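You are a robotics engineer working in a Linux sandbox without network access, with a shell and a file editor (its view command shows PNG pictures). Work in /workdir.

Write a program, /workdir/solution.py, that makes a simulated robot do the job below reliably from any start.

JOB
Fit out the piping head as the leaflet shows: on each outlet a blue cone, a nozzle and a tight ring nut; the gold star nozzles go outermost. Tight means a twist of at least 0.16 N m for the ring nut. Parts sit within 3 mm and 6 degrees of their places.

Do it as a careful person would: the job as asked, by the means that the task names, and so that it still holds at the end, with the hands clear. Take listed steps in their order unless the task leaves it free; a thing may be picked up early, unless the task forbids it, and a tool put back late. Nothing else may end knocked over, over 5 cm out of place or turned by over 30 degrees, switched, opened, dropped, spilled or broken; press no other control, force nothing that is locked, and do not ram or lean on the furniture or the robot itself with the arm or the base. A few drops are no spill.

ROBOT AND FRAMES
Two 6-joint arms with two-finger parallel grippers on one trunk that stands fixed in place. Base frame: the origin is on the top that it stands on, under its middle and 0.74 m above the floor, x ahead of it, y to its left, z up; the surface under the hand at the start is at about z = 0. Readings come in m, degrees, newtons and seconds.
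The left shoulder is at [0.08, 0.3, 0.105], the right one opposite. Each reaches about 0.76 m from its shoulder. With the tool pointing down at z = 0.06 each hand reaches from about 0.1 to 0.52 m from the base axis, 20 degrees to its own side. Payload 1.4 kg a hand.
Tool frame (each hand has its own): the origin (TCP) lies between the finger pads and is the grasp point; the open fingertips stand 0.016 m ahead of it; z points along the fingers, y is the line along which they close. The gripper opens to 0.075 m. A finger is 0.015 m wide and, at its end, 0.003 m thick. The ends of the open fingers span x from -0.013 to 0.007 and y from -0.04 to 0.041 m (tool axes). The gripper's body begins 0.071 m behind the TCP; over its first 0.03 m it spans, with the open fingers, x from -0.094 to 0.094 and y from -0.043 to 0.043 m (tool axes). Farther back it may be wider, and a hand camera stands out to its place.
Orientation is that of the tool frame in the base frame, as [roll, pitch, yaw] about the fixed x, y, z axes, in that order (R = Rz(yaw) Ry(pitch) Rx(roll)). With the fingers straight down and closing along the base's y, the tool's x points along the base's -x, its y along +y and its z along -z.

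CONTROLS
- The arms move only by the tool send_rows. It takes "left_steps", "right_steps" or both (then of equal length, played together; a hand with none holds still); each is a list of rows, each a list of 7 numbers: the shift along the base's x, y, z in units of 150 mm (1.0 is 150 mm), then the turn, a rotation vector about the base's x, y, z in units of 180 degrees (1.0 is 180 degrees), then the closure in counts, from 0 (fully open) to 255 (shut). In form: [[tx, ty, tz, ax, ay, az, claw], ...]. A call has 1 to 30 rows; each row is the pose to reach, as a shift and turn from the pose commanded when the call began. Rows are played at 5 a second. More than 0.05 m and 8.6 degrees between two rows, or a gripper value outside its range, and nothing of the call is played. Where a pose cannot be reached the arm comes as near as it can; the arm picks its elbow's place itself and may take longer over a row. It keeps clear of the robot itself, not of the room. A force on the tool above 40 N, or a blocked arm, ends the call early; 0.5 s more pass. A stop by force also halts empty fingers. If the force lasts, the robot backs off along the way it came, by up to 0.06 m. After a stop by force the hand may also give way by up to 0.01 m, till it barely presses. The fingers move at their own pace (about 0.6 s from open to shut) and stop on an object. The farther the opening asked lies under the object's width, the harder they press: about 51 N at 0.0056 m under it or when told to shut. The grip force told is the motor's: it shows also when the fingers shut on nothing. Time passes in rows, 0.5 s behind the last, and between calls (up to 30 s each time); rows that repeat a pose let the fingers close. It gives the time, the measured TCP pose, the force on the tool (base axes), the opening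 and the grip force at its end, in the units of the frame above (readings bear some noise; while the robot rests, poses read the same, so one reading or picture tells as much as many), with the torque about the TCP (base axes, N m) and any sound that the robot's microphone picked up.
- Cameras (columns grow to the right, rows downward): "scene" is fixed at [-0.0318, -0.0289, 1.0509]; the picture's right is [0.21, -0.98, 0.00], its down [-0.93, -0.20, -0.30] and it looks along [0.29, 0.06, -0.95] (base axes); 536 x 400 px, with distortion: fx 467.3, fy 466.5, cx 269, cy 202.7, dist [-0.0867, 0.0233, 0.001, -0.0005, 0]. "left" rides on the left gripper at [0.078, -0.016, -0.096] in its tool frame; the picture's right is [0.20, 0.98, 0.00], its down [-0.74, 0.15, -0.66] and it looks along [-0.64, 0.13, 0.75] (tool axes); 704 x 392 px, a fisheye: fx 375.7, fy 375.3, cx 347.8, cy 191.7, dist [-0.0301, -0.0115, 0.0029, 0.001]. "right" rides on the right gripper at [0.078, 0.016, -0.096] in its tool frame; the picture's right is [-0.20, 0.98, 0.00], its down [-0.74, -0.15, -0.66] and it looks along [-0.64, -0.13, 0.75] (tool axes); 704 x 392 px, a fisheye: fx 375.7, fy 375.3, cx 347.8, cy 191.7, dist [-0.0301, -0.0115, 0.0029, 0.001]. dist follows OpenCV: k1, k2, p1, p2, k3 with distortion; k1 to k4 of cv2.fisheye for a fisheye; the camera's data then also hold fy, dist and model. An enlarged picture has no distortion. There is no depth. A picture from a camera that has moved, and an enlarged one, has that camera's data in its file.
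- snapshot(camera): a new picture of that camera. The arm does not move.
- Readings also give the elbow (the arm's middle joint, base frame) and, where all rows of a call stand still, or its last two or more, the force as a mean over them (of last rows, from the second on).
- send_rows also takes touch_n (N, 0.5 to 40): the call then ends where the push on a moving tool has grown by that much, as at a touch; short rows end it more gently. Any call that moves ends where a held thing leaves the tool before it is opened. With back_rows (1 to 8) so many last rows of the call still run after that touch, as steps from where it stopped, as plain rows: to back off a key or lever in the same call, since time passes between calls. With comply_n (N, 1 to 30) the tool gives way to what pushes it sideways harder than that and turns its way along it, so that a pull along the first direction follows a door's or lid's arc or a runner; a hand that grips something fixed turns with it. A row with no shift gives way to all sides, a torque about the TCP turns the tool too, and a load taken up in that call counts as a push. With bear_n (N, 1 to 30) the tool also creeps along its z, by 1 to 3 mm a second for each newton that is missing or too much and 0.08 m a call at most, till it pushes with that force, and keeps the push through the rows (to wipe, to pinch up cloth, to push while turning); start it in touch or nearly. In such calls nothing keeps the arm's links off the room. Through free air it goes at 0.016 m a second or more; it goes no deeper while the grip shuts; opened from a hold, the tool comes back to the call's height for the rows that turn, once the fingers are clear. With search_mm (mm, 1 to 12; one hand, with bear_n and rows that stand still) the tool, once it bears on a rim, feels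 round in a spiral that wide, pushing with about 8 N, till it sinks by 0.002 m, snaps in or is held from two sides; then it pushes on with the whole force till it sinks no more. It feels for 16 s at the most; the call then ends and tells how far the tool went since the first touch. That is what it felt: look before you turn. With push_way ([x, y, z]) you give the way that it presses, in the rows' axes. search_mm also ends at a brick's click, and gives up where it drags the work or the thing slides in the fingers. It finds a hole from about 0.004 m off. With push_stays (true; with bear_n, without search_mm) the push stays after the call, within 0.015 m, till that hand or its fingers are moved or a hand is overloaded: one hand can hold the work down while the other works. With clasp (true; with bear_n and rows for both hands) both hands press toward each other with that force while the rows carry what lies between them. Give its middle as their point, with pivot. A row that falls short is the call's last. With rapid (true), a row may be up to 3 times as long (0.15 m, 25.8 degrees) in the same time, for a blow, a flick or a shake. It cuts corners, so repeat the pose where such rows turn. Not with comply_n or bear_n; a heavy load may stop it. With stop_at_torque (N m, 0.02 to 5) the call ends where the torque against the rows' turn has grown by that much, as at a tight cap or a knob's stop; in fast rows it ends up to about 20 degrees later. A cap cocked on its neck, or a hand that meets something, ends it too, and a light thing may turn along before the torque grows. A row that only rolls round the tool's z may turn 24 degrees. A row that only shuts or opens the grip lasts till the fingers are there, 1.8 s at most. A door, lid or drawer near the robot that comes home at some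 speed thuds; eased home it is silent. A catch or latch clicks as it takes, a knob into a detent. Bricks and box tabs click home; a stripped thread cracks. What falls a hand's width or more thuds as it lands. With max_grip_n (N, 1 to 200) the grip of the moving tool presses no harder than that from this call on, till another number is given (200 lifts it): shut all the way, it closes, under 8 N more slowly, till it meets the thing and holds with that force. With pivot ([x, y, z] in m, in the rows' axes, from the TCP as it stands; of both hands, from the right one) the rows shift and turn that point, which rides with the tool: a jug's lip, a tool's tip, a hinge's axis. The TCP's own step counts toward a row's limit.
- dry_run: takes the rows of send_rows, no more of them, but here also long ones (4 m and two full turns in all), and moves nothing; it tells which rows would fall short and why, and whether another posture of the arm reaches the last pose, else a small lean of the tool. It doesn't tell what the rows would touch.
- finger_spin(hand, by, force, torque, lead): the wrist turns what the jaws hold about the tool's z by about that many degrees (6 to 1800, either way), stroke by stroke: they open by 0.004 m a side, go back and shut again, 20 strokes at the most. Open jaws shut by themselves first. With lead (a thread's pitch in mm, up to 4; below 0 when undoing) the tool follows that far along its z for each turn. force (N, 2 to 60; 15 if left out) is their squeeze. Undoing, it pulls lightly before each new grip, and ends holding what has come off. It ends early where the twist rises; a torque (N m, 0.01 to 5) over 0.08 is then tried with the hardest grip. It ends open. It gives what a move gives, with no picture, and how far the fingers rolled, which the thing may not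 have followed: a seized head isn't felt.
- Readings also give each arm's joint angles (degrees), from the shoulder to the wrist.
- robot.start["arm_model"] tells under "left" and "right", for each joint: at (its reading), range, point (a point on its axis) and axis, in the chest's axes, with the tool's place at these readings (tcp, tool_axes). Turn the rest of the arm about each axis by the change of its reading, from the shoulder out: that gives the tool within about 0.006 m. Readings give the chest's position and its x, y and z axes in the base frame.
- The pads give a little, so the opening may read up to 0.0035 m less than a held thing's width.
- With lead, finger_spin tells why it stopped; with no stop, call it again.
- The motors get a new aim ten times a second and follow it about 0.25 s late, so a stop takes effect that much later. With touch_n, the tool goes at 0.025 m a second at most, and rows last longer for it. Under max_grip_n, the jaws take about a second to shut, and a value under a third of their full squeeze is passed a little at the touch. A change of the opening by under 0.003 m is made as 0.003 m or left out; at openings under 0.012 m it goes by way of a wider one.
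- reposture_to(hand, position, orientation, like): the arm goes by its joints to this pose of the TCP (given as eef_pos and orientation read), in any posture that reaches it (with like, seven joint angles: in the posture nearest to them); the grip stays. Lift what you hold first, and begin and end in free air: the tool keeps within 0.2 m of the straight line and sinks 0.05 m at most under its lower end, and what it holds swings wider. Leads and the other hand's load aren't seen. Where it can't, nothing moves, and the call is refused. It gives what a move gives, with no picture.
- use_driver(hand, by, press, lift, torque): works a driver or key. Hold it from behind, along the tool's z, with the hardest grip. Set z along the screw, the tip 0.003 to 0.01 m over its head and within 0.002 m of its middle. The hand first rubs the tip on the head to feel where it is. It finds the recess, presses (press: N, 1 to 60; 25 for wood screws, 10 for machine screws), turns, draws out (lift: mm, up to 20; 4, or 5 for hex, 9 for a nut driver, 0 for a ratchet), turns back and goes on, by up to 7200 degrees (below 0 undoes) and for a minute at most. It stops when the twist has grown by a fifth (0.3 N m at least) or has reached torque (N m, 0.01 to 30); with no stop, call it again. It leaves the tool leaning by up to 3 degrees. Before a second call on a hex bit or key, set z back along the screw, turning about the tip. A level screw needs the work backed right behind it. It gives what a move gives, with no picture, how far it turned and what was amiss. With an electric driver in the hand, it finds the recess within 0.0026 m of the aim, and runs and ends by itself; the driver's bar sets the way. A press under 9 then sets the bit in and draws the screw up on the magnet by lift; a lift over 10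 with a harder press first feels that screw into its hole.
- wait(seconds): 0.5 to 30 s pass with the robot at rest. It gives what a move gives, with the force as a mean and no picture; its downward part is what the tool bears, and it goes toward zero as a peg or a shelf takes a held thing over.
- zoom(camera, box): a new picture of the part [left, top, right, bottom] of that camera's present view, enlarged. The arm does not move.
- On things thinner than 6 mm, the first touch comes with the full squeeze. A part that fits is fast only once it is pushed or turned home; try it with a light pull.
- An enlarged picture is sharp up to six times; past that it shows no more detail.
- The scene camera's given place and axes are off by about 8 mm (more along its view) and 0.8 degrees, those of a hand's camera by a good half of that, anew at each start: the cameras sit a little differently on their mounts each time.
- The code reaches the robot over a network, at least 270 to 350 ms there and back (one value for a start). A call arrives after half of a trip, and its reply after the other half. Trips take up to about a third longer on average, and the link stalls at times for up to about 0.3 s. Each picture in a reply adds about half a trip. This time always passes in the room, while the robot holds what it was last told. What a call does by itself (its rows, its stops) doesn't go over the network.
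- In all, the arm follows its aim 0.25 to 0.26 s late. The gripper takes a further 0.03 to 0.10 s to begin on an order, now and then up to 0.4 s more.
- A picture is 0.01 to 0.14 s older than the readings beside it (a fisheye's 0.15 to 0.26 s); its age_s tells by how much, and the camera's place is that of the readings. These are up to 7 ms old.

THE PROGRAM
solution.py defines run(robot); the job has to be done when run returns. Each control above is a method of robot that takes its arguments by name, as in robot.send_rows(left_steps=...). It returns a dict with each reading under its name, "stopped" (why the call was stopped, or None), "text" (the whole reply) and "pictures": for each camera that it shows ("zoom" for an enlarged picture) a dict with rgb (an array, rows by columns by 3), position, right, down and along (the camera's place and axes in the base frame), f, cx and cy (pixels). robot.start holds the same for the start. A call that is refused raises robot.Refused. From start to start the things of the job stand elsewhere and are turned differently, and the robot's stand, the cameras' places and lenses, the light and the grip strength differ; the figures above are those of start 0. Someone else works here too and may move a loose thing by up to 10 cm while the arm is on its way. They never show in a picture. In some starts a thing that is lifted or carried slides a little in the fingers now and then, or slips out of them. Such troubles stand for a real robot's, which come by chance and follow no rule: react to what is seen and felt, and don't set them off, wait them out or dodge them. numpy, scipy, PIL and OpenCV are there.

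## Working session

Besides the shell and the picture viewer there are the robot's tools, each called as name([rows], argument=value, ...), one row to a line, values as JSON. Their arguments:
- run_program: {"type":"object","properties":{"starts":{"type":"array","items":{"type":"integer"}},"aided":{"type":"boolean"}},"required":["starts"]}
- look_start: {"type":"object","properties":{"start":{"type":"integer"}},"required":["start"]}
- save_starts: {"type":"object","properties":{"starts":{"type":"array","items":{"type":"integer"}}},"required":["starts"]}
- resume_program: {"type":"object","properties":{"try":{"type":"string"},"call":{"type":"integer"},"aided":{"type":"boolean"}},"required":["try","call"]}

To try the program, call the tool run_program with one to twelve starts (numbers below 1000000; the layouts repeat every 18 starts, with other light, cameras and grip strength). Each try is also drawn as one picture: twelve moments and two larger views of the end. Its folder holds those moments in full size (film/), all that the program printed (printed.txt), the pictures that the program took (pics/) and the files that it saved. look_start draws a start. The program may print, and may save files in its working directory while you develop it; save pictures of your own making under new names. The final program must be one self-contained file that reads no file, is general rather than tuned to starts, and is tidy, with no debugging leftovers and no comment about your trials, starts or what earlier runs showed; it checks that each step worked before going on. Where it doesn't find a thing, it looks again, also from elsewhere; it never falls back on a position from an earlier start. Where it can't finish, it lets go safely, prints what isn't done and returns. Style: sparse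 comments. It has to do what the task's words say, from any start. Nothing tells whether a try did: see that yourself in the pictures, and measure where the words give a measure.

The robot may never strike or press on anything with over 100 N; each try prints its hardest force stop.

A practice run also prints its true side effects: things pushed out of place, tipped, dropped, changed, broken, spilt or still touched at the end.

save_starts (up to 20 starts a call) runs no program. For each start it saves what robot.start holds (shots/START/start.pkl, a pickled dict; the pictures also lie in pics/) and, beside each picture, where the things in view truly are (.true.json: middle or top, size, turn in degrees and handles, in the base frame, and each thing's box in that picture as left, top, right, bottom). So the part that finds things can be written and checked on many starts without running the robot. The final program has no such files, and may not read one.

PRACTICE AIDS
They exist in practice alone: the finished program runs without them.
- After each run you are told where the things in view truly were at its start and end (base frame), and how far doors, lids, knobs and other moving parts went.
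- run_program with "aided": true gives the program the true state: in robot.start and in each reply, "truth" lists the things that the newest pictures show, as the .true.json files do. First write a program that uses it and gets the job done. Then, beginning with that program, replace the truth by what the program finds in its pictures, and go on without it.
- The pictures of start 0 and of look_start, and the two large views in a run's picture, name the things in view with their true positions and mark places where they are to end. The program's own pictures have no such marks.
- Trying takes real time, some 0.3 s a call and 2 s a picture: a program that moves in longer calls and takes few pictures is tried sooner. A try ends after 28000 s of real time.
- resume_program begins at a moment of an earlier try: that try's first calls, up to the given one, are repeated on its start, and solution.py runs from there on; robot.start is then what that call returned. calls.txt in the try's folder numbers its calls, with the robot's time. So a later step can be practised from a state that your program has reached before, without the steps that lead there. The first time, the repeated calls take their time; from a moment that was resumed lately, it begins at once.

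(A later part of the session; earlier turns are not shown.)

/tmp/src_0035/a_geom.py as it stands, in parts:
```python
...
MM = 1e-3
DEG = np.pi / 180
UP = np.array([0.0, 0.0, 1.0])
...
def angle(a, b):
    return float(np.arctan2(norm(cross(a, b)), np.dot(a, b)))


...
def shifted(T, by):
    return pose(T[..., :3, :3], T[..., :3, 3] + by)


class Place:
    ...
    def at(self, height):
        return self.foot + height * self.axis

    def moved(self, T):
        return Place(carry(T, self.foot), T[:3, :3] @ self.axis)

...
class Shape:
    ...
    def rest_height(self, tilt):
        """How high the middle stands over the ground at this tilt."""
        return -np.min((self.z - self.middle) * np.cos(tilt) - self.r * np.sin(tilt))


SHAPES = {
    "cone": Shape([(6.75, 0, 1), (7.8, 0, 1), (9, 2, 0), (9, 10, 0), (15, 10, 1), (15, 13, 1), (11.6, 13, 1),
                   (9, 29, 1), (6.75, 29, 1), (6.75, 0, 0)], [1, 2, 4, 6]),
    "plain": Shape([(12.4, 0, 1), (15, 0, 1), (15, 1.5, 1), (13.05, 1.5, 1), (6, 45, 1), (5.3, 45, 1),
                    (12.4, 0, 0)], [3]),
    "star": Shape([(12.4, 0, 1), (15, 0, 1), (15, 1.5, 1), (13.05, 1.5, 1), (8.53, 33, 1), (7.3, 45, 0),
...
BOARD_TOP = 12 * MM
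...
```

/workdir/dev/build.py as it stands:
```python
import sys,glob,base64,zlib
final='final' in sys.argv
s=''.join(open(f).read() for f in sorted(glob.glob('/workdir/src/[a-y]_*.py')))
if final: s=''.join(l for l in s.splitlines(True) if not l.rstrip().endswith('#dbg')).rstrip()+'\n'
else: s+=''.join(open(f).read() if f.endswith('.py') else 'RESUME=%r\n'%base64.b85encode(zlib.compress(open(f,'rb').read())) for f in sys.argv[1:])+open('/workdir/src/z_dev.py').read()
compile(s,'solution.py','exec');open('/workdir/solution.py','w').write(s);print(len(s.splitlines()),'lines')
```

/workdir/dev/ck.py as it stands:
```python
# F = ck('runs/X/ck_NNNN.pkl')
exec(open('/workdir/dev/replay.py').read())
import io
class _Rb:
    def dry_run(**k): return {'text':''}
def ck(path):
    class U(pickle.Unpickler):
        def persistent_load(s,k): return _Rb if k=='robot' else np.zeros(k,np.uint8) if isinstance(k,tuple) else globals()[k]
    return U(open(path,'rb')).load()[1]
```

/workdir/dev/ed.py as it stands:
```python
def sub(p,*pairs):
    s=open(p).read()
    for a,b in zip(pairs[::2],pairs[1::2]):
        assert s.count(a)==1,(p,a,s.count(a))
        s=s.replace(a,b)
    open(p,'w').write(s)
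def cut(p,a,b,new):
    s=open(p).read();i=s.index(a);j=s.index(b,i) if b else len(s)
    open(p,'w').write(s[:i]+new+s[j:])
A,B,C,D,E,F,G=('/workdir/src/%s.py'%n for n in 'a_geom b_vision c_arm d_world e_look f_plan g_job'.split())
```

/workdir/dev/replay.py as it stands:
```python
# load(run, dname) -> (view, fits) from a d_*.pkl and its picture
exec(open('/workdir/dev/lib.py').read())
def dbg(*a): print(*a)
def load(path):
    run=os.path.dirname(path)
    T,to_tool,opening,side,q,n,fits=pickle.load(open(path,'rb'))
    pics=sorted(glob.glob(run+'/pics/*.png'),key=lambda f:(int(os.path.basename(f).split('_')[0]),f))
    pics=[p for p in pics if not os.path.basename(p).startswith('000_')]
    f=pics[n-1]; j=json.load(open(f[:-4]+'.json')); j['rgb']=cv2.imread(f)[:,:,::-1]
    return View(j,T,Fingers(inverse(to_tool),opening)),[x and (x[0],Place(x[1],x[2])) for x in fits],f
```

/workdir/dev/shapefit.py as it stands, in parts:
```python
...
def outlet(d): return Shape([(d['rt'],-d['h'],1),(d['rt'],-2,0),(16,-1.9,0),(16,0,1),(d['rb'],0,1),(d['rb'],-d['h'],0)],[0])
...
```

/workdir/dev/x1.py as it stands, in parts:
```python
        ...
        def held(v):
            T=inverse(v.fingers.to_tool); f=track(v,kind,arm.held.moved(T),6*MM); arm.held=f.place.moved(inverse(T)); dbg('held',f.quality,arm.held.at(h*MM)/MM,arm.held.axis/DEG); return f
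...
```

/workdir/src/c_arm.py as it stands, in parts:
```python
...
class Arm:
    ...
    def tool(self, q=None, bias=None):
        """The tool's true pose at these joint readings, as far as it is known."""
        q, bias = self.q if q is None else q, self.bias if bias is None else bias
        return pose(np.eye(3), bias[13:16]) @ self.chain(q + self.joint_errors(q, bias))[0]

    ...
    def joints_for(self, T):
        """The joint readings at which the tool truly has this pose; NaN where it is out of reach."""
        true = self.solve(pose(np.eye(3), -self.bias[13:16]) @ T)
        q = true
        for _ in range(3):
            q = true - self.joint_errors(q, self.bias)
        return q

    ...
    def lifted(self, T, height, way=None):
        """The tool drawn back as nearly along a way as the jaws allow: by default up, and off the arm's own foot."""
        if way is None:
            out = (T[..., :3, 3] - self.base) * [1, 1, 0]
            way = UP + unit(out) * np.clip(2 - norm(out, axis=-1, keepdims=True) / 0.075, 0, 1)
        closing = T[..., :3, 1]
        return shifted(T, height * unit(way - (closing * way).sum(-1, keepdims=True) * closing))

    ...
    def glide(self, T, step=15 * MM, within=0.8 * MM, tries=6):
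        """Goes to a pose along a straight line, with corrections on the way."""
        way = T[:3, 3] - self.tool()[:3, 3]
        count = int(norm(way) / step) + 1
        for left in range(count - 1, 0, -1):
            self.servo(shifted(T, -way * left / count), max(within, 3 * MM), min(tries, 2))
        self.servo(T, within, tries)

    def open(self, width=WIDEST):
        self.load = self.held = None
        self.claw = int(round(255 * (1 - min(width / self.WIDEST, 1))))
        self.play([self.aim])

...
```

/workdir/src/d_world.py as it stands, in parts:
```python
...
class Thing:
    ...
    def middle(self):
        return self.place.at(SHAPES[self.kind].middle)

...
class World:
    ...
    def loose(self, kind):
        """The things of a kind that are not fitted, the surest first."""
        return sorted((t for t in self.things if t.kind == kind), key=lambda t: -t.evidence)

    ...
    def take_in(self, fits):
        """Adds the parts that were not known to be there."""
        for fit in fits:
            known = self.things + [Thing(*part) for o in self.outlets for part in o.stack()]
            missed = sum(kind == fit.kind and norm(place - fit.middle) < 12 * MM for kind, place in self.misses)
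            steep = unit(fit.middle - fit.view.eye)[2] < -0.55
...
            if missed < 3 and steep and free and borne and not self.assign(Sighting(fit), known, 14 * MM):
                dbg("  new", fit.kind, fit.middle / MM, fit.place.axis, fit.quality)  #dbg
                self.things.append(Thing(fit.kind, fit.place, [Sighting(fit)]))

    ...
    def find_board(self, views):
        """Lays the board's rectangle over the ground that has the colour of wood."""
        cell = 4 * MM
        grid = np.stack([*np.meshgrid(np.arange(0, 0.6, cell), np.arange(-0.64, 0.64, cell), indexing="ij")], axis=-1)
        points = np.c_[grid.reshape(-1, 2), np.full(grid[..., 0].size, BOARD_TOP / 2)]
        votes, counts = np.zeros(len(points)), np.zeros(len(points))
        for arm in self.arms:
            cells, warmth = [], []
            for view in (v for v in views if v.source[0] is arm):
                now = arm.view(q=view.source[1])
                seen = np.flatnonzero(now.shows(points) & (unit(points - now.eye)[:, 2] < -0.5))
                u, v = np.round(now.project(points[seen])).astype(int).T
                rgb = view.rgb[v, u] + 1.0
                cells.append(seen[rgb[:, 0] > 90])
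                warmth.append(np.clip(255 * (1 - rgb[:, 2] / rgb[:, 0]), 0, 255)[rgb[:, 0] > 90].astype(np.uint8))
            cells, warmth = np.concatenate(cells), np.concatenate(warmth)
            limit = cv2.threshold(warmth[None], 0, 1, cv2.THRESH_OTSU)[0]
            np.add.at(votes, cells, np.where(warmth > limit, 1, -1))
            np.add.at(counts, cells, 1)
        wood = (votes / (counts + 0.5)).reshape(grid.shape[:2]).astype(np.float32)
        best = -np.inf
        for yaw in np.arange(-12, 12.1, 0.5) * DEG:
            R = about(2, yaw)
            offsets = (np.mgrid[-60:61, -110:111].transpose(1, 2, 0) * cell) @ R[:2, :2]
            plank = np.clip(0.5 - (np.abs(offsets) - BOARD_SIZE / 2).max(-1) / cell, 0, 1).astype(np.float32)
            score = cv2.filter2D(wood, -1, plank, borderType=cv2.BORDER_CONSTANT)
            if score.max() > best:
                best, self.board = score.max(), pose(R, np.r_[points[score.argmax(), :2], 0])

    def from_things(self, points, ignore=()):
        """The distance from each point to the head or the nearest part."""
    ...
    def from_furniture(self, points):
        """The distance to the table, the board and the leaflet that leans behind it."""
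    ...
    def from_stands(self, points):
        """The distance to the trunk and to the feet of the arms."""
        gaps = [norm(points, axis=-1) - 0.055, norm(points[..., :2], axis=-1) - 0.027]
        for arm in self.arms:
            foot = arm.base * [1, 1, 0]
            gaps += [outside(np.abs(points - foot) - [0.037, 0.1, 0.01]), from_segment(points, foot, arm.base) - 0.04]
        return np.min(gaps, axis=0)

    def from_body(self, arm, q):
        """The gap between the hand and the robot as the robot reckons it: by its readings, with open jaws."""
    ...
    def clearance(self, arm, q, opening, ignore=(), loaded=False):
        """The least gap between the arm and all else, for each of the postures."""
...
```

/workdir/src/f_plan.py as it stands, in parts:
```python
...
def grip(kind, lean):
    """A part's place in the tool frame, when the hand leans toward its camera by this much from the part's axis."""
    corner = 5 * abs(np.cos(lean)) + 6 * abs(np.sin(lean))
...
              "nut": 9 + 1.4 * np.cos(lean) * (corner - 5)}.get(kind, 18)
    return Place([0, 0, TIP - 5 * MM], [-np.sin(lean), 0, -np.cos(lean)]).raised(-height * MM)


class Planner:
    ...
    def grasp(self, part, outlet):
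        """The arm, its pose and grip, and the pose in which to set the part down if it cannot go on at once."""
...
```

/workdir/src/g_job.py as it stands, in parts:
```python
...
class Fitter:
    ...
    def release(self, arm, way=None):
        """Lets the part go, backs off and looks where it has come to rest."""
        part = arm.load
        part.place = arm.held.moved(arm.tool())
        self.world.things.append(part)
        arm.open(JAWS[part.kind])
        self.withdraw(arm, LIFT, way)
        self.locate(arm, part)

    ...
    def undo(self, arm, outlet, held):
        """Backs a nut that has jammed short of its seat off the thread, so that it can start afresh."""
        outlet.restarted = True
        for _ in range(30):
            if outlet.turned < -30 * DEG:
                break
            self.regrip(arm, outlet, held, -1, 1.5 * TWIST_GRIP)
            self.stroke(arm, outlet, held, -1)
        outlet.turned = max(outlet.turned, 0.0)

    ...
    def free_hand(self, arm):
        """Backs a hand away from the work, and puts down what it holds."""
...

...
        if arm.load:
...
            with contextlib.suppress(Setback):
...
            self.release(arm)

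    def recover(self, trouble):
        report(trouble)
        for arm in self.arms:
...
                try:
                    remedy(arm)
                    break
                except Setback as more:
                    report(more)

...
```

View /tmp/a.png

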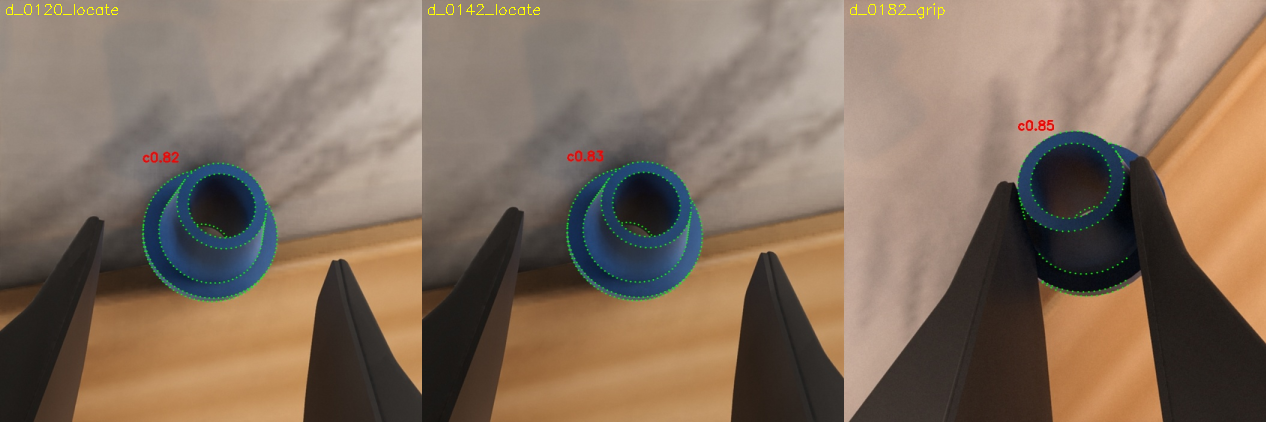

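```bash
cd /workdir && python3 - <<'E'
exec(open('dev/ed.py').read())
sub(F,'''    corner = 5 * abs(np.cos(lean)) + 6 * abs(np.sin(lean))
    height = {"cone": 15 + corner if abs(lean) < 57 * DEG else 11.5,''','''    corner = 5 * abs(np.cos(lean)) + 6 * abs(np.sin(lean))
    back = max(0, 12 * np.sin(-lean - 42 * DEG))
    height = {"cone": 15 + corner + back if abs(lean) < 57 * DEG else 11.5,''')
sub(D,'''            free = (min(fit.middle[2], self.from_stands(fit.middle)) > 3 * MM
                    and (fit.kind == "nut" or self.from_things(fit.middle[None]) > 0))
            if missed < 3 and steep and free and not''','''            gap = self.from_things(fit.middle[None])[0]
            free = min(fit.middle[2], self.from_stands(fit.middle)) > 3 * MM and (fit.kind == "nut" or gap > 0)
            borne = min(fit.middle[2] - BOARD_TOP, gap) < 38 * MM
            if missed < 3 and steep and free and borne and not''')
sub(G,'''        for _ in range(20):
            if outlet.turned < -30''','''        for _ in range(30):
            if outlet.turned < -30''',
'''        for arm in self.arms:
            for _ in range(4):
                try:
                    self.free_hand(arm)
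                    break
''','''        for arm in self.arms:
            for remedy in [self.free_hand] * 4 + [self.unload]:
                try:
                    remedy(arm)
                    break
''','''    def recover(self, trouble):''','''    def unload(self, arm):
        """Lowers a part that cannot be carried off onto whatever lies under it."""
        if arm.load:
            shape, place = SHAPES[arm.load.kind], arm.held.moved(arm.tool())
            depths = np.arange(0, 0.3, MM)
            below = place.at(shape.middle) - np.outer(depths + shape.rest_height(angle(place.axis, UP)), UP)
            landed = np.minimum(self.world.from_things(below), self.world.from_furniture(below)) < 3 * MM
            with contextlib.suppress(Setback):
                arm.glide(shifted(arm.tool(), -depths[landed.argmax()] * UP), within=3 * MM, tries=2)
            self.release(arm)

    def recover(self, trouble):''')
sub(G,'''        """Lets the part go, backs off and looks where it has come to rest."""
        part = arm.load
''','''        """Lets the part go, backs off and looks where it has come to rest."""
        part = arm.load
''')
E
python3 dev/build.py; (timeout 550 python3 dev/plan.py 4 15 17 > /tmp/p1.txt 2>&1 &  timeout 550 python3 dev/plan.py 6 11 8 14 1 > /tmp/p2.txt 2>&1; wait); cat /tmp/p1.txt /tmp/p2.txt
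```

```text
2105 lines
4 cL6(0.2+0.1) cR6(0.1+0.1) [cL90(1.8+7.6)>55] cR18(0.7+0.4) [cL84(3.4+7.4)>55] cL18(0.7+0.4) sL6(0.2+0.1) sL6(0.1+0.1) pL6(0.1+0.1) pR12(0.2+0.2) nL12(1.0+1.4) nL12(1.0+1.5) nL12(1.0+1.5) nR12(1.5+1.4) 67s
15 cR6(0.1+0.1) [cR-72(0.9+6.8)>55] cR18(0.7+0.4) [cL-78(0.8+6.9)>55] cL18(0.7+0.4) sL6(0.2+0.1) sR12(0.2+0.2) pR12(0.4+0.2) nR12(1.0+1.4) nL12(1.0+1.4) nL12(1.5+1.5) 46s
17 cR0(0.1+0.2) cR-6(0.1+0.6) cL6(0.1+0.4) cR18(0.3+0.7) pR6(0.2+0.3) sL6(0.1+0.5) sR0(0.2+0.6) pL18(0.2+0.9) nR12(1.0+1.7) nL18(1.0+2.8) nR0(1.1+8.3) nR-18(1.3+10.8) 30s
6 cR6(0.1+0.2) cR6(0.1+0.2) cL6(0.1+0.2) [cR120(4.5+9.8)>66] cL-12(1.1+0.4) sL6(0.1+0.2) sR12(0.2+0.2) pL18(0.3+0.4) pR24(0.4+0.6) nR12(1.0+1.5) nL12(1.0+1.6) nR12(1.0+1.5) nL12(1.0+1.5) 49s
11 cR6(0.2+0.1) cR6(0.1+0.1) cL6(0.2+0.1) [cL102(0.8+7.8)>55] cR24(0.8+0.7) pR6(0.1+0.1) pR12(0.2+0.2) sL12(0.2+0.2) sL18(0.2+0.5) nR12(1.0+1.4) nR12(1.0+1.4) nL12(1.0+1.5) nR12(1.1+1.4) 43s
8 cR6(0.1+0.1) cL6(0.1+0.1) cR6(0.6+0.1) [cL-90(0.6+7.5)>55] cR-18(0.6+0.7) sL6(0.1+0.1) pR6(0.1+0.1) pL12(0.3+0.2) sR18(0.4+0.4) nR12(1.0+1.4) nL12(1.0+1.4) nR12(1.0+1.4) nL12(1.0+1.4) 52s
14 cR6(0.1+0.1) cR6(0.2+0.1) [cL-66(1.1+6.9)>55] cL-12(0.8+0.4) sR6(0.1+0.1) pR12(0.2+0.2) sR12(0.2+0.2) nR12(1.0+1.4) nL12(1.0+1.4) nL12(1.0+1.5) 37s
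1 cL6(0.1+0.1) cR6(0.1+0.1) cL6(0.1+0.1) cR-42(2.0+2.2) sL6(0.2+0.1) pR6(0.2+0.1) pL6(0.1+0.2) sR12(0.2+0.2) nR12(1.0+1.4) nL12(1.0+1.4) nL12(1.0+1.4) nR12(1.0+1.5) 35s
```

```bash
cd /workdir && ls runs/017_start22/ck* runs/016_start33/ck_0[0-3]*; cat > /tmp/t5.py <<'E'
exec(open('/workdir/dev/ck.py').read())
np.set_printoptions(precision=1,suppress=True,linewidth=200)
def dbg(*a):
    if a[0]=='plan': print(*a)
for c in sys.argv[1:]:
    F=ck(c);F.scout.make_room=id;W=F.world
    O=[o for o in W.outlets if o.filled==0]
    for part in W.loose('cone'):
        print(c,part.middle/MM,part.place.axis)
        t=time.time();arm,T,held,rel=F.planner.grasp(part,O[0])
        q=arm.joints_for(np.array([arm.lifted(T,h*MM) for h in (0,10,25,42)]))
        print('  body',W.from_body(arm,q)/MM,'clear',W.clearance(arm,q,.044,[part])/MM,time.time()-t)
E
python3 /tmp/t5.py runs/017_start22/ck_0214.pkl runs/016_start33/ck_0262.pkl
```

```text
runs/016_start33/ck_0044.pkl
runs/016_start33/ck_0080.pkl
runs/016_start33/ck_0151.pkl
runs/016_start33/ck_0186.pkl
runs/016_start33/ck_0220.pkl
runs/016_start33/ck_0262.pkl
runs/016_start33/ck_0299.pkl
runs/016_start33/ck_0339.pkl
runs/016_start33/ck_0376.pkl
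runs/017_start22/ck_0044.pkl
runs/017_start22/ck_0084.pkl
runs/017_start22/ck_0137.pkl
runs/017_start22/ck_0177.pkl
runs/017_start22/ck_0214.pkl
runs/017_start22/ck_0236.pkl
runs/017_start22/ck_0266.pkl
runs/017_start22/ck_0214.pkl [112.5 356.1  17.2] [-1.  -0.  -0.3]
plan left lean -114.0 pick 4.601746791989062 mount inf detour 9.205565001123718 [ 46.9  -5.4 126.7  84.   12.2  59.1]
  body [ 3.2  6.5 12.1 18.3] clear [ 0.9  6.5 12.1 18.3] 22.250614643096924
runs/016_start33/ck_0262.pkl [ 149.2 -104.8   15.2] [-0.9  0.  -0.3]
plan right lean -78.0 pick 0.7622884028090466 mount inf detour 7.086649629403202 [ 78.4 -12.  125.7  65.1  32.4  80.2]
  body [43.  48.9 50.1 50. ] clear [ 8.2 18.2 33.2 33.9] 16.344379663467407
```

```bash
cd /workdir && python3 dev/build.py && cp solution.py /tmp/sol_019.py && cp -r src /tmp/src_019
```

```text
2105 lines
```

run_program(starts=[40,58,76,71,89,69,87,44,42,47,50,43])

```text
start 40: the program ran to its end; ended at 1612 s after 907 calls; force stops 0; side effects: none; picture: runs/019_start40/film.png
truly, at the start (base frame, m): piping head middle [0.226, 0.101, 0.036], turned -90.0 degrees; blue cone middle [0.115, 0.358, 0.013], turned -150.0 degrees; star nozzle middle [0.367, 0.048, 0.035], turned -178.0 degrees; blue cone middle [0.102, 0.419, 0.013], turned 33.0 degrees; plain nozzle middle [0.393, -0.084, 0.035], turned -28.0 degrees; blue cone middle [0.153, 0.025, 0.027], turned 15.0 degrees; plain nozzle middle [0.398, 0.287, 0.035], turned -9.0 degrees; blue cone middle [0.251, -0.206, 0.027], turned -108.0 degrees; star nozzle middle [0.425, 0.235, 0.035], turned 124.0 degrees; ring nut middle [0.369, 0.384, 0.021], turned -80.0 degrees; ring nut middle [0.349, 0.178, 0.021], turned 39.0 degrees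; ring nut middle [0.315, 0.013, 0.021], turned -3.0 degrees; ring nut middle [0.343, -0.3, 0.017], turned -33.0 degrees; nozzle board middle [0.301, 0.101, 0.011], turned -90.0 degrees; piping head leaflet middle [0.565, 0.08, 0.133], turned -90.0 degrees
truly, at the end (base frame, m): piping head middle [0.227, 0.101, 0.036], turned -90.0 degrees; star nozzle middle [0.228, -0.004, 0.086], turned 132.0 degrees; plain nozzle middle [0.227, 0.065, 0.086], turned 12.0 degrees; plain nozzle middle [0.227, 0.135, 0.086], turned -55.0 degrees; star nozzle middle [0.227, 0.205, 0.086], turned 101.0 degrees; ring nut middle [0.227, 0.206, 0.06], turned -117.0 degrees; ring nut middle [0.227, 0.136, 0.06], turned -108.0 degrees; ring nut middle [0.227, 0.066, 0.06], turned -1.0 degrees; ring nut middle [0.227, -0.004, 0.06], turned 119.0 degrees
All four outlets are fitted and their nuts are tight.

start 58: the program ran to its end; ended at 1545 s after 901 calls; force stops 1, the hardest at 40 N; side effects: none; picture: runs/019_start58/film.png
truly, at the start (base frame, m): piping head middle [0.226, 0.101, 0.036], turned -90.0 degrees; blue cone middle [0.115, 0.358, 0.013], turned -150.0 degrees; star nozzle middle [0.367, 0.048, 0.035], turned -178.0 degrees; blue cone middle [0.102, 0.419, 0.013], turned 33.0 degrees; plain nozzle middle [0.393, -0.084, 0.035], turned -28.0 degrees; blue cone middle [0.153, 0.025, 0.027], turned 15.0 degrees; plain nozzle middle [0.398, 0.287, 0.035], turned -9.0 degrees; blue cone middle [0.251, -0.206, 0.027], turned -108.0 degrees; star nozzle middle [0.425, 0.235, 0.035], turned 124.0 degrees; ring nut middle [0.369, 0.384, 0.021], turned -80.0 degrees; ring nut middle [0.349, 0.178, 0.021], turned 39.0 degrees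; ring nut middle [0.315, 0.013, 0.021], turned -3.0 degrees; ring nut middle [0.343, -0.3, 0.017], turned -33.0 degrees; nozzle board middle [0.301, 0.101, 0.011], turned -90.0 degrees; piping head leaflet middle [0.565, 0.08, 0.133], turned -90.0 degrees
truly, at the end (base frame, m): piping head middle [0.225, 0.1, 0.036], turned -90.0 degrees; star nozzle middle [0.225, -0.005, 0.086], turned 132.0 degrees; plain nozzle middle [0.225, 0.065, 0.086], turned 16.0 degrees; plain nozzle middle [0.225, 0.136, 0.086], turned -51.0 degrees; ring nut middle [0.225, 0.205, 0.06], turned -115.0 degrees; ring nut middle [0.225, 0.135, 0.06], turned -107.0 degrees; ring nut middle [0.225, 0.065, 0.06], turned -122.0 degrees; ring nut middle [0.225, -0.005, 0.06], turned 143.0 degrees
Setback: the left arm stopped: stopped in row 2 (left hand): the force on the tool passed its limit at 40 N (the readings are from after the stop); the commanded pose is now the measured one
All four outlets are fitted and their nuts are tight.

start 76: the program ran to its end; ended at 1590 s after 940 calls; force stops 0; side effects: none; picture: runs/019_start76/film.png
truly, at the start (base frame, m): piping head middle [0.226, 0.101, 0.036], turned -90.0 degrees; blue cone middle [0.115, 0.358, 0.013], turned -150.0 degrees; star nozzle middle [0.367, 0.048, 0.035], turned -178.0 degrees; blue cone middle [0.102, 0.419, 0.013], turned 33.0 degrees; plain nozzle middle [0.393, -0.084, 0.035], turned -28.0 degrees; blue cone middle [0.153, 0.025, 0.027], turned 15.0 degrees; plain nozzle middle [0.398, 0.287, 0.035], turned -9.0 degrees; blue cone middle [0.251, -0.206, 0.027], turned -108.0 degrees; star nozzle middle [0.425, 0.235, 0.035], turned 124.0 degrees; ring nut middle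 [0.369, 0.384, 0.021], turned -80.0 degrees; ring nut middle [0.349, 0.178, 0.021], turned 39.0 degrees; ring nut middle [0.315, 0.013, 0.021], turned -3.0 degrees; ring nut middle [0.343, -0.3, 0.017], turned -33.0 degrees; nozzle board middle [0.301, 0.101, 0.011], turned -90.0 degrees; piping head leaflet middle [0.565, 0.08, 0.133], turned -90.0 degrees
truly, at the end (base frame, m): piping head middle [0.226, 0.101, 0.036], turned -90.0 degrees; plain nozzle middle [0.226, 0.135, 0.086], turned -54.0 degrees; star nozzle middle [0.225, 0.206, 0.086], turned -172.0 degrees; ring nut middle [0.226, 0.206, 0.06], turned -133.0 degrees; ring nut middle [0.226, 0.136, 0.06], turned -2.0 degrees
Setback: a star is not where it was seen
All four outlets are fitted and their nuts are tight.

start 71: the program ran to its end; ended at 2135 s after 1270 calls; force stops 0; side effects: none; picture: runs/019_start71/film.png
truly, at the start (base frame, m): piping head middle [0.184, -0.202, 0.035], turned -91.0 degrees; blue cone middle [0.21, 0.168, 0.027], turned -150.0 degrees; star nozzle middle [0.388, 0.113, 0.035], turned 93.0 degrees; blue cone middle [0.223, 0.279, 0.027], turned -33.0 degrees; plain nozzle middle [0.475, -0.24, 0.035], turned 92.0 degrees; blue cone middle [0.274, -0.134, 0.027], turned -111.0 degrees; plain nozzle middle [0.462, 0.082, 0.035], turned 93.0 degrees; blue cone middle [0.304, -0.271, 0.027], turned 114.0 degrees; star nozzle middle [0.336, -0.071, 0.035], turned -176.0 degrees; ring nut middle [0.343, 0.295, 0.021], turned 111.0 degrees; ring nut middle [0.33, 0.027, 0.021], turned 15.0 degrees; ring nut middle [0.465, -0.13, 0.021], turned -99.0 degrees; ring nut middle [0.411, -0.359, 0.021], turned -55.0 degrees; nozzle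 board middle [0.343, -0.066, 0.011], turned -90.0 degrees; piping head leaflet middle [0.616, -0.002, 0.133], turned -90.0 degrees
truly, at the end (base frame, m): piping head middle [0.177, -0.203, 0.033], turned -90.0 degrees; star nozzle middle [0.166, -0.097, 0.081], turned 106.0 degrees; plain nozzle middle [0.166, -0.167, 0.081], turned -32.0 degrees; blue cone middle [0.17, -0.308, 0.061], turned 59.0 degrees; star nozzle middle [0.165, -0.308, 0.081], turned 103.0 degrees; ring nut middle [0.172, -0.168, 0.056], turned 37.0 degrees; ring nut middle [0.172, -0.098, 0.056], turned -7.0 degrees; ring nut middle [0.172, -0.238, 0.056], turned -24.0 degrees; ring nut middle [0.172, -0.308, 0.056], turned 2.0 degrees
Setback: the left arm stopped: stopped in row 2 (left hand): the held thing left the tool; the commanded pose is now the measured one
Setback: a plain is not where it was seen
Setback: no way to grasp a plain was found
Setback: a plain is not where it was seen
All four outlets are fitted and their nuts are tight.

start 89: the program ran to its end; ended at 2422 s after 1787 calls; force stops 0; side effects: none; picture: runs/019_start89/film.png
truly, at the start (base frame, m): piping head middle [0.184, -0.202, 0.035], turned -91.0 degrees; blue cone middle [0.21, 0.168, 0.027], turned -150.0 degrees; star nozzle middle [0.388, 0.113, 0.035], turned 93.0 degrees; blue cone middle [0.223, 0.279, 0.027], turned -33.0 degrees; plain nozzle middle [0.475, -0.24, 0.035], turned 92.0 degrees; blue cone middle [0.274, -0.134, 0.027], turned -111.0 degrees; plain nozzle middle [0.462, 0.082, 0.035], turned 93.0 degrees; blue cone middle [0.304, -0.271, 0.027], turned 114.0 degrees; star nozzle middle [0.336, -0.071, 0.035], turned -176.0 degrees; ring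 nut middle [0.343, 0.295, 0.021], turned 111.0 degrees; ring nut middle [0.33, 0.027, 0.021], turned 15.0 degrees; ring nut middle [0.465, -0.13, 0.021], turned -99.0 degrees; ring nut middle [0.411, -0.359, 0.021], turned -55.0 degrees; nozzle board middle [0.343, -0.066, 0.011], turned -90.0 degrees; piping head leaflet middle [0.616, -0.002, 0.133], turned -90.0 degrees
truly, at the end (base frame, m): piping head middle [0.176, -0.202, 0.033], turned -90.0 degrees; star nozzle middle [0.165, -0.097, 0.081], turned -29.0 degrees; plain nozzle middle [0.165, -0.237, 0.081], turned 81.0 degrees; plain nozzle middle [0.165, -0.167, 0.081], turned 88.0 degrees; blue cone middle [0.17, -0.306, 0.06], turned 57.0 degrees; star nozzle middle [0.165, -0.307, 0.081], turned -103.0 degrees; ring nut middle [0.171, -0.167, 0.056], turned 16.0 degrees; ring nut middle [0.171, -0.097, 0.056], turned -4.0 degrees; ring nut middle [0.171, -0.237, 0.056], turned -113.0 degrees; ring nut middle [0.171, -0.307, 0.056], turned 26.0 degrees
Setback: the fingers did not get hold of the nut
Setback: a nut did not come tight
Setback: a nut did not come tight
Setback: the right arm stopped: stopped in row 1 (right hand): the arm was blocked (arm near the robot's body); the commanded pose is now the measured one
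Setback: a nut did not come tight
All four outlets are fitted and their nuts are tight.

start 69: the program ran to its end; ended at 1479 s after 852 calls; force stops 0; side effects: none; picture: runs/019_start69/film.png
truly, at the start (base frame, m): piping head middle [0.26, -0.02, 0.036], turned -90.0 degrees; blue cone middle [0.168, 0.25, 0.015], turned -69.0 degrees; star nozzle middle [0.481, -0.135, 0.035], turned -54.0 degrees; blue cone middle [0.144, 0.034, 0.013], turned -142.0 degrees; plain nozzle middle [0.475, -0.073, 0.035], turned 8.0 degrees; blue cone middle [0.262, -0.263, 0.027], turned -123.0 degrees; plain nozzle middle [0.414, -0.174, 0.035], turned 74.0 degrees; blue cone middle [0.138, -0.106, 0.013], turned -154.0 degrees; star nozzle middle [0.387, 0.073, 0.035], turned -55.0 degrees; ring nut middle [0.371, 0.317, 0.021], turned -177.0 degrees; ring nut middle [0.454, 0.015, 0.021], turned 17.0 degrees; ring nut middle [0.351, -0.174, 0.021], turned 147.0 degrees; ring nut middle [0.406, -0.327, 0.021], turned -86.0 degrees; nozzle board middle [0.335, -0.02, 0.011], turned -90.0 degrees; piping head leaflet middle [0.62, -0.04, 0.133], turned -91.0 degrees
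truly, at the end (base frame, m): piping head middle [0.259, -0.02, 0.036], turned -90.0 degrees; blue cone middle [0.259, 0.085, 0.065], turned 156.0 degrees; star nozzle middle [0.259, -0.124, 0.086], turned -40.0 degrees; plain nozzle middle [0.259, 0.016, 0.086], turned 35.0 degrees; blue cone middle [0.259, -0.124, 0.065], turned -159.0 degrees; plain nozzle middle [0.26, -0.054, 0.086], turned 106.0 degrees; star nozzle middle [0.259, 0.085, 0.086], turned -72.0 degrees; ring nut middle [0.259, 0.085, 0.06], turned 107.0 degrees; ring nut middle [0.259, 0.015, 0.06], turned -143.0 degrees; ring nut middle [0.259, -0.055, 0.06], turned 71.0 degrees; ring nut middle [0.259, -0.125, 0.06], turned -63.0 degrees
All four outlets are fitted and their nuts are tight.

start 87: the program ran to its end; ended at 1566 s after 873 calls; force stops 0; side effects: none; picture: runs/019_start87/film.png
truly, at the start (base frame, m): piping head middle [0.26, -0.02, 0.036], turned -90.0 degrees; blue cone middle [0.168, 0.25, 0.015], turned -69.0 degrees; star nozzle middle [0.481, -0.135, 0.035], turned -54.0 degrees; blue cone middle [0.144, 0.034, 0.013], turned -142.0 degrees; plain nozzle middle [0.475, -0.073, 0.035], turned 8.0 degrees; blue cone middle [0.262, -0.263, 0.027], turned -123.0 degrees; plain nozzle middle [0.414, -0.174, 0.035], turned 74.0 degrees; blue cone middle [0.138, -0.106, 0.013], turned -154.0 degrees; star nozzle middle [0.387, 0.073, 0.035], turned -55.0 degrees; ring nut middle [0.371, 0.317, 0.021], turned -177.0 degrees; ring nut middle [0.454, 0.015, 0.021], turned 17.0 degrees; ring nut middle [0.351, -0.174, 0.021], turned 147.0 degrees; ring nut middle [0.406, -0.327, 0.021], turned -86.0 degrees; nozzle board middle [0.335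, -0.02, 0.011], turned -90.0 degrees; piping head leaflet middle [0.62, -0.04, 0.133], turned -91.0 degrees
truly, at the end (base frame, m): piping head middle [0.258, -0.02, 0.036], turned -90.0 degrees; blue cone middle [0.259, 0.086, 0.065], turned 150.0 degrees; star nozzle middle [0.257, -0.125, 0.086], turned -43.0 degrees; plain nozzle middle [0.258, 0.016, 0.086], turned 37.0 degrees; blue cone middle [0.258, -0.124, 0.065], turned -163.0 degrees; plain nozzle middle [0.258, -0.055, 0.086], turned 102.0 degrees; star nozzle middle [0.259, 0.086, 0.086], turned -69.0 degrees; ring nut middle [0.259, 0.085, 0.06], turned 112.0 degrees; ring nut middle [0.259, 0.015, 0.06], turned -8.0 degrees; ring nut middle [0.258, -0.055, 0.06], turned -165.0 degrees; ring nut middle [0.258, -0.125, 0.06], turned -18.0 degrees
All four outlets are fitted and their nuts are tight.

start 44: the program ran to its end; ended at 1999 s after 1349 calls; force stops 0; side effects: none; picture: runs/019_start44/film.png
truly, at the start (base frame, m): piping head middle [0.254, -0.013, 0.036], turned -88.0 degrees; blue cone middle [0.287, 0.288, 0.027], turned -164.0 degrees; star nozzle middle [0.357, 0.055, 0.035], turned 14.0 degrees; blue cone middle [0.171, -0.123, 0.015], turned 138.0 degrees; plain nozzle middle [0.394, -0.187, 0.035], turned -16.0 degrees; blue cone middle [0.272, -0.227, 0.027], turned -88.0 degrees; plain nozzle middle [0.466, 0.074, 0.035], turned 165.0 degrees; blue cone middle [0.13, -0.125, 0.014], turned 151.0 degrees; star nozzle middle [0.478, -0.034, 0.035], turned 177.0 degrees; ring nut middle [0.367, 0.369, 0.021], turned 118.0 degrees; ring nut middle [0.322, 0.205, 0.021], turned 173.0 degrees; ring nut middle [0.37, -0.056, 0.021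], turned -50.0 degrees; ring nut middle [0.402, -0.287, 0.021], turned -13.0 degrees; nozzle board middle [0.329, -0.01, 0.011], turned -88.0 degrees; piping head leaflet middle [0.61, -0.009, 0.133], turned -89.0 degrees
truly, at the end (base frame, m): piping head middle [0.253, -0.012, 0.036], turned -88.0 degrees; star nozzle middle [0.249, 0.092, 0.086], turned 36.0 degrees; plain nozzle middle [0.255, -0.047, 0.086], turned 19.0 degrees; plain nozzle middle [0.252, 0.022, 0.086], turned 144.0 degrees; star nozzle middle [0.257, -0.117, 0.086], turned 176.0 degrees; ring nut middle [0.249, 0.093, 0.06], turned 33.0 degrees; ring nut middle [0.252, 0.023, 0.06], turned 123.0 degrees; ring nut middle [0.255, -0.047, 0.06], turned -36.0 degrees; ring nut middle [0.257, -0.117, 0.06], turned 12.0 degrees
Setback: a star is not where it was seen
Setback: the right arm stopped: stopped in row 7 (right hand): the held thing left the tool; the commanded pose is now the measured one
Setback: the right arm stopped: stopped in row 2 (right hand): the held thing left the tool; the commanded pose is now the measured one
Setback: the right arm stopped: stopped in row 3 (right hand): the held thing left the tool; the commanded pose is now the measured one
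Setback: no way to grasp a nut was found
Setback: a nut sits on an outlet already
All four outlets are fitted and their nuts are tight.

start 42: the program ran to its end; ended at 1569 s after 799 calls; force stops 0; side effects: none; picture: runs/019_start42/film.png
truly, at the start (base frame, m): piping head middle [0.172, 0.011, 0.034], turned 103.0 degrees; blue cone middle [0.269, 0.296, 0.027], turned -16.0 degrees; star nozzle middle [0.333, 0.031, 0.035], turned -173.0 degrees; blue cone middle [0.14, 0.21, 0.013], turned -116.0 degrees; plain nozzle middle [0.482, 0.066, 0.035], turned 149.0 degrees; blue cone middle [0.299, -0.091, 0.027], turned 146.0 degrees; plain nozzle middle [0.479, 0.009, 0.035], turned 40.0 degrees; blue cone middle [0.286, -0.149, 0.027], turned -177.0 degrees; star nozzle middle [0.325, 0.155, 0.035], turned -107.0 degrees; ring nut middle [0.334, 0.354, 0.021], turned -148.0 degrees; ring nut middle [0.39, 0.09, 0.021], turned 105.0 degrees; ring nut middle [0.417, -0.09, 0.021], turned 147.0 degrees; ring nut middle [0.417, -0.306, 0.021], turned 11.0 degrees; nozzle board middle [0.335, -0.007, 0.011], turned -91.0 degrees; piping head leaflet middle [0.615, 0.03, 0.133], turned -90.0 degrees
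truly, at the end (base frame, m): piping head middle [0.17, 0.011, 0.034], turned 103.0 degrees; star nozzle middle [0.186, -0.092, 0.086], turned 160.0 degrees; blue cone middle [0.333, 0.237, 0.027], turned 42.0 degrees; plain nozzle middle [0.171, -0.023, 0.084], turned 58.0 degrees; plain nozzle middle [0.156, 0.045, 0.082], turned 131.0 degrees; star nozzle middle [0.325, 0.155, 0.035], turned -107.0 degrees; ring nut middle [0.334, 0.354, 0.021], turned -148.0 degrees; ring nut middle [0.16, 0.045, 0.057], turned 59.0 degrees; ring nut middle [0.175, -0.024, 0.059], turned -160.0 degrees; ring nut middle [0.19, -0.092, 0.061], turned 38.0 degrees
Setback: a cone is not where it was seen
Setback: a cone is not where it was seen
Setback: a cone is not where it was seen
Not done: outlet 1 lacks: cone, star, nut

start 47: the program ran to its end; ended at 1593 s after 890 calls; force stops 0; side effects: none; picture: runs/019_start47/film.png
truly, at the start (base frame, m): piping head middle [0.26, -0.02, 0.036], turned -90.0 degrees; blue cone middle [0.154, 0.314, 0.013], turned 29.0 degrees; star nozzle middle [0.468, 0.148, 0.035], turned -107.0 degrees; blue cone middle [0.166, 0.184, 0.015], turned -13.0 degrees; plain nozzle middle [0.337, -0.086, 0.035], turned 13.0 degrees; blue cone middle [0.271, -0.347, 0.027], turned -68.0 degrees; plain nozzle middle [0.389, -0.026, 0.035], turned 36.0 degrees; blue cone middle [0.187, -0.053, 0.027], turned 166.0 degrees; star nozzle middle [0.451, 0.076, 0.035], turned 90.0 degrees; ring nut middle [0.311, 0.329, 0.021], turned -163.0 degrees; ring nut middle [0.47, -0.068, 0.021], turned 88.0 degrees; ring nut middle [0.472, -0.229, 0.021], turned 150.0 degrees; ring nut middle [0.349, -0.379, 0.021], turned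 -49.0 degrees; nozzle board middle [0.335, -0.02, 0.011], turned -90.0 degrees; piping head leaflet middle [0.615, -0.02, 0.133], turned -90.0 degrees
truly, at the end (base frame, m): piping head middle [0.26, -0.02, 0.036], turned -90.0 degrees; blue cone middle [0.261, 0.085, 0.065], turned 74.0 degrees; star nozzle middle [0.261, 0.085, 0.086], turned -110.0 degrees; blue cone middle [0.261, 0.015, 0.065], turned -64.0 degrees; plain nozzle middle [0.261, -0.055, 0.086], turned 16.0 degrees; plain nozzle middle [0.261, 0.016, 0.086], turned 55.0 degrees; blue cone middle [0.261, -0.055, 0.065], turned -145.0 degrees; star nozzle middle [0.26, -0.124, 0.086], turned 65.0 degrees; ring nut middle [0.261, 0.085, 0.06], turned 155.0 degrees; ring nut middle [0.26, 0.015, 0.06], turned 112.0 degrees; ring nut middle [0.26, -0.055, 0.06], turned -156.0 degrees; ring nut middle [0.26, -0.125, 0.06], turned -16.0 degrees
All four outlets are fitted and their nuts are tight.

start 50: the program ran to its end; ended at 1466 s after 834 calls; force stops 0; side effects: none; picture: runs/019_start50/film.png
truly, at the start (base frame, m): piping head middle [0.21, -0.02, 0.036], turned -90.0 degrees; star nozzle middle [0.345, -0.142, 0.035], turned 172.0 degrees; blue cone middle [0.087, 0.072, 0.013], turned -103.0 degrees; plain nozzle middle [0.402, -0.014, 0.035], turned -41.0 degrees; blue cone middle [0.2, -0.309, 0.027], turned 37.0 degrees; plain nozzle middle [0.38, 0.094, 0.035], turned 122.0 degrees; blue cone middle [0.111, -0.152, 0.015], turned 166.0 degrees; star nozzle middle [0.299, -0.203, 0.035], turned -35.0 degrees; ring nut middle [0.28, 0.286, 0.021], turned -139.0 degrees; ring nut middle [0.415, 0.172, 0.021], turned -154.0 degrees; ring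 nut middle [0.369, -0.24, 0.021], turned -111.0 degrees; ring nut middle [0.3, -0.402, 0.021], turned -159.0 degrees; piping head leaflet middle [0.56, -0.053, 0.133], turned -90.0 degrees; nozzle board middle [0.285, -0.02, 0.011], turned -90.0 degrees
truly, at the end (base frame, m): piping head middle [0.211, -0.02, 0.036], turned -90.0 degrees; star nozzle middle [0.211, 0.085, 0.086], turned -167.0 degrees; plain nozzle middle [0.21, -0.054, 0.086], turned -14.0 degrees; plain nozzle middle [0.211, 0.015, 0.086], turned 94.0 degrees; star nozzle middle [0.21, -0.125, 0.086], turned -9.0 degrees; ring nut middle [0.211, 0.085, 0.06], turned 131.0 degrees; ring nut middle [0.211, 0.015, 0.06], turned -155.0 degrees; ring nut middle [0.211, -0.055, 0.06], turned -46.0 degrees; ring nut middle [0.21, -0.125, 0.06], turned -148.0 degrees
Setback: a cone is not where it was seen
All four outlets are fitted and their nuts are tight.

start 43: the program ran to its end; ended at 1361 s after 784 calls; force stops 0; side effects: none; picture: runs/019_start43/film.png
truly, at the start (base frame, m): piping head middle [0.172, -0.04, 0.035], turned -113.0 degrees; blue cone middle [0.221, 0.291, 0.027], turned 42.0 degrees; star nozzle middle [0.343, -0.155, 0.035], turned -144.0 degrees; blue cone middle [0.189, 0.223, 0.027], turned -55.0 degrees; plain nozzle middle [0.378, -0.212, 0.035], turned -11.0 degrees; blue cone middle [0.267, -0.244, 0.027], turned -90.0 degrees; plain nozzle middle [0.466, 0.17, 0.035], turned 47.0 degrees; blue cone middle [0.298, -0.317, 0.027], turned 134.0 degrees; star nozzle middle [0.33, 0.164, 0.035], turned 12.0 degrees; ring nut middle [0.396, 0.347, 0.021], turned 69.0 degrees; ring nut middle [0.469, 0.084, 0.021], turned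 -12.0 degrees; ring nut middle [0.352, 0.018, 0.021], turned 0.0 degrees; ring nut middle [0.444, -0.313, 0.021], turned -129.0 degrees; nozzle board middle [0.334, -0.029, 0.011], turned -90.0 degrees; piping head leaflet middle [0.613, -0.015, 0.133], turned -90.0 degrees
truly, at the end (base frame, m): piping head middle [0.169, -0.039, 0.035], turned -112.0 degrees; star nozzle middle [0.124, -0.136, 0.08], turned -108.0 degrees; plain nozzle middle [0.15, -0.071, 0.082], turned 22.0 degrees; plain nozzle middle [0.176, -0.007, 0.085], turned 7.0 degrees; star nozzle middle [0.203, 0.058, 0.088], turned -15.0 degrees; ring nut middle [0.207, 0.058, 0.062], turned -62.0 degrees; ring nut middle [0.127, -0.137, 0.054], turned -80.0 degrees; ring nut middle [0.18, -0.007, 0.06], turned -54.0 degrees; ring nut middle [0.154, -0.072, 0.057], turned -70.0 degrees
All four outlets are fitted and their nuts are tight.
```

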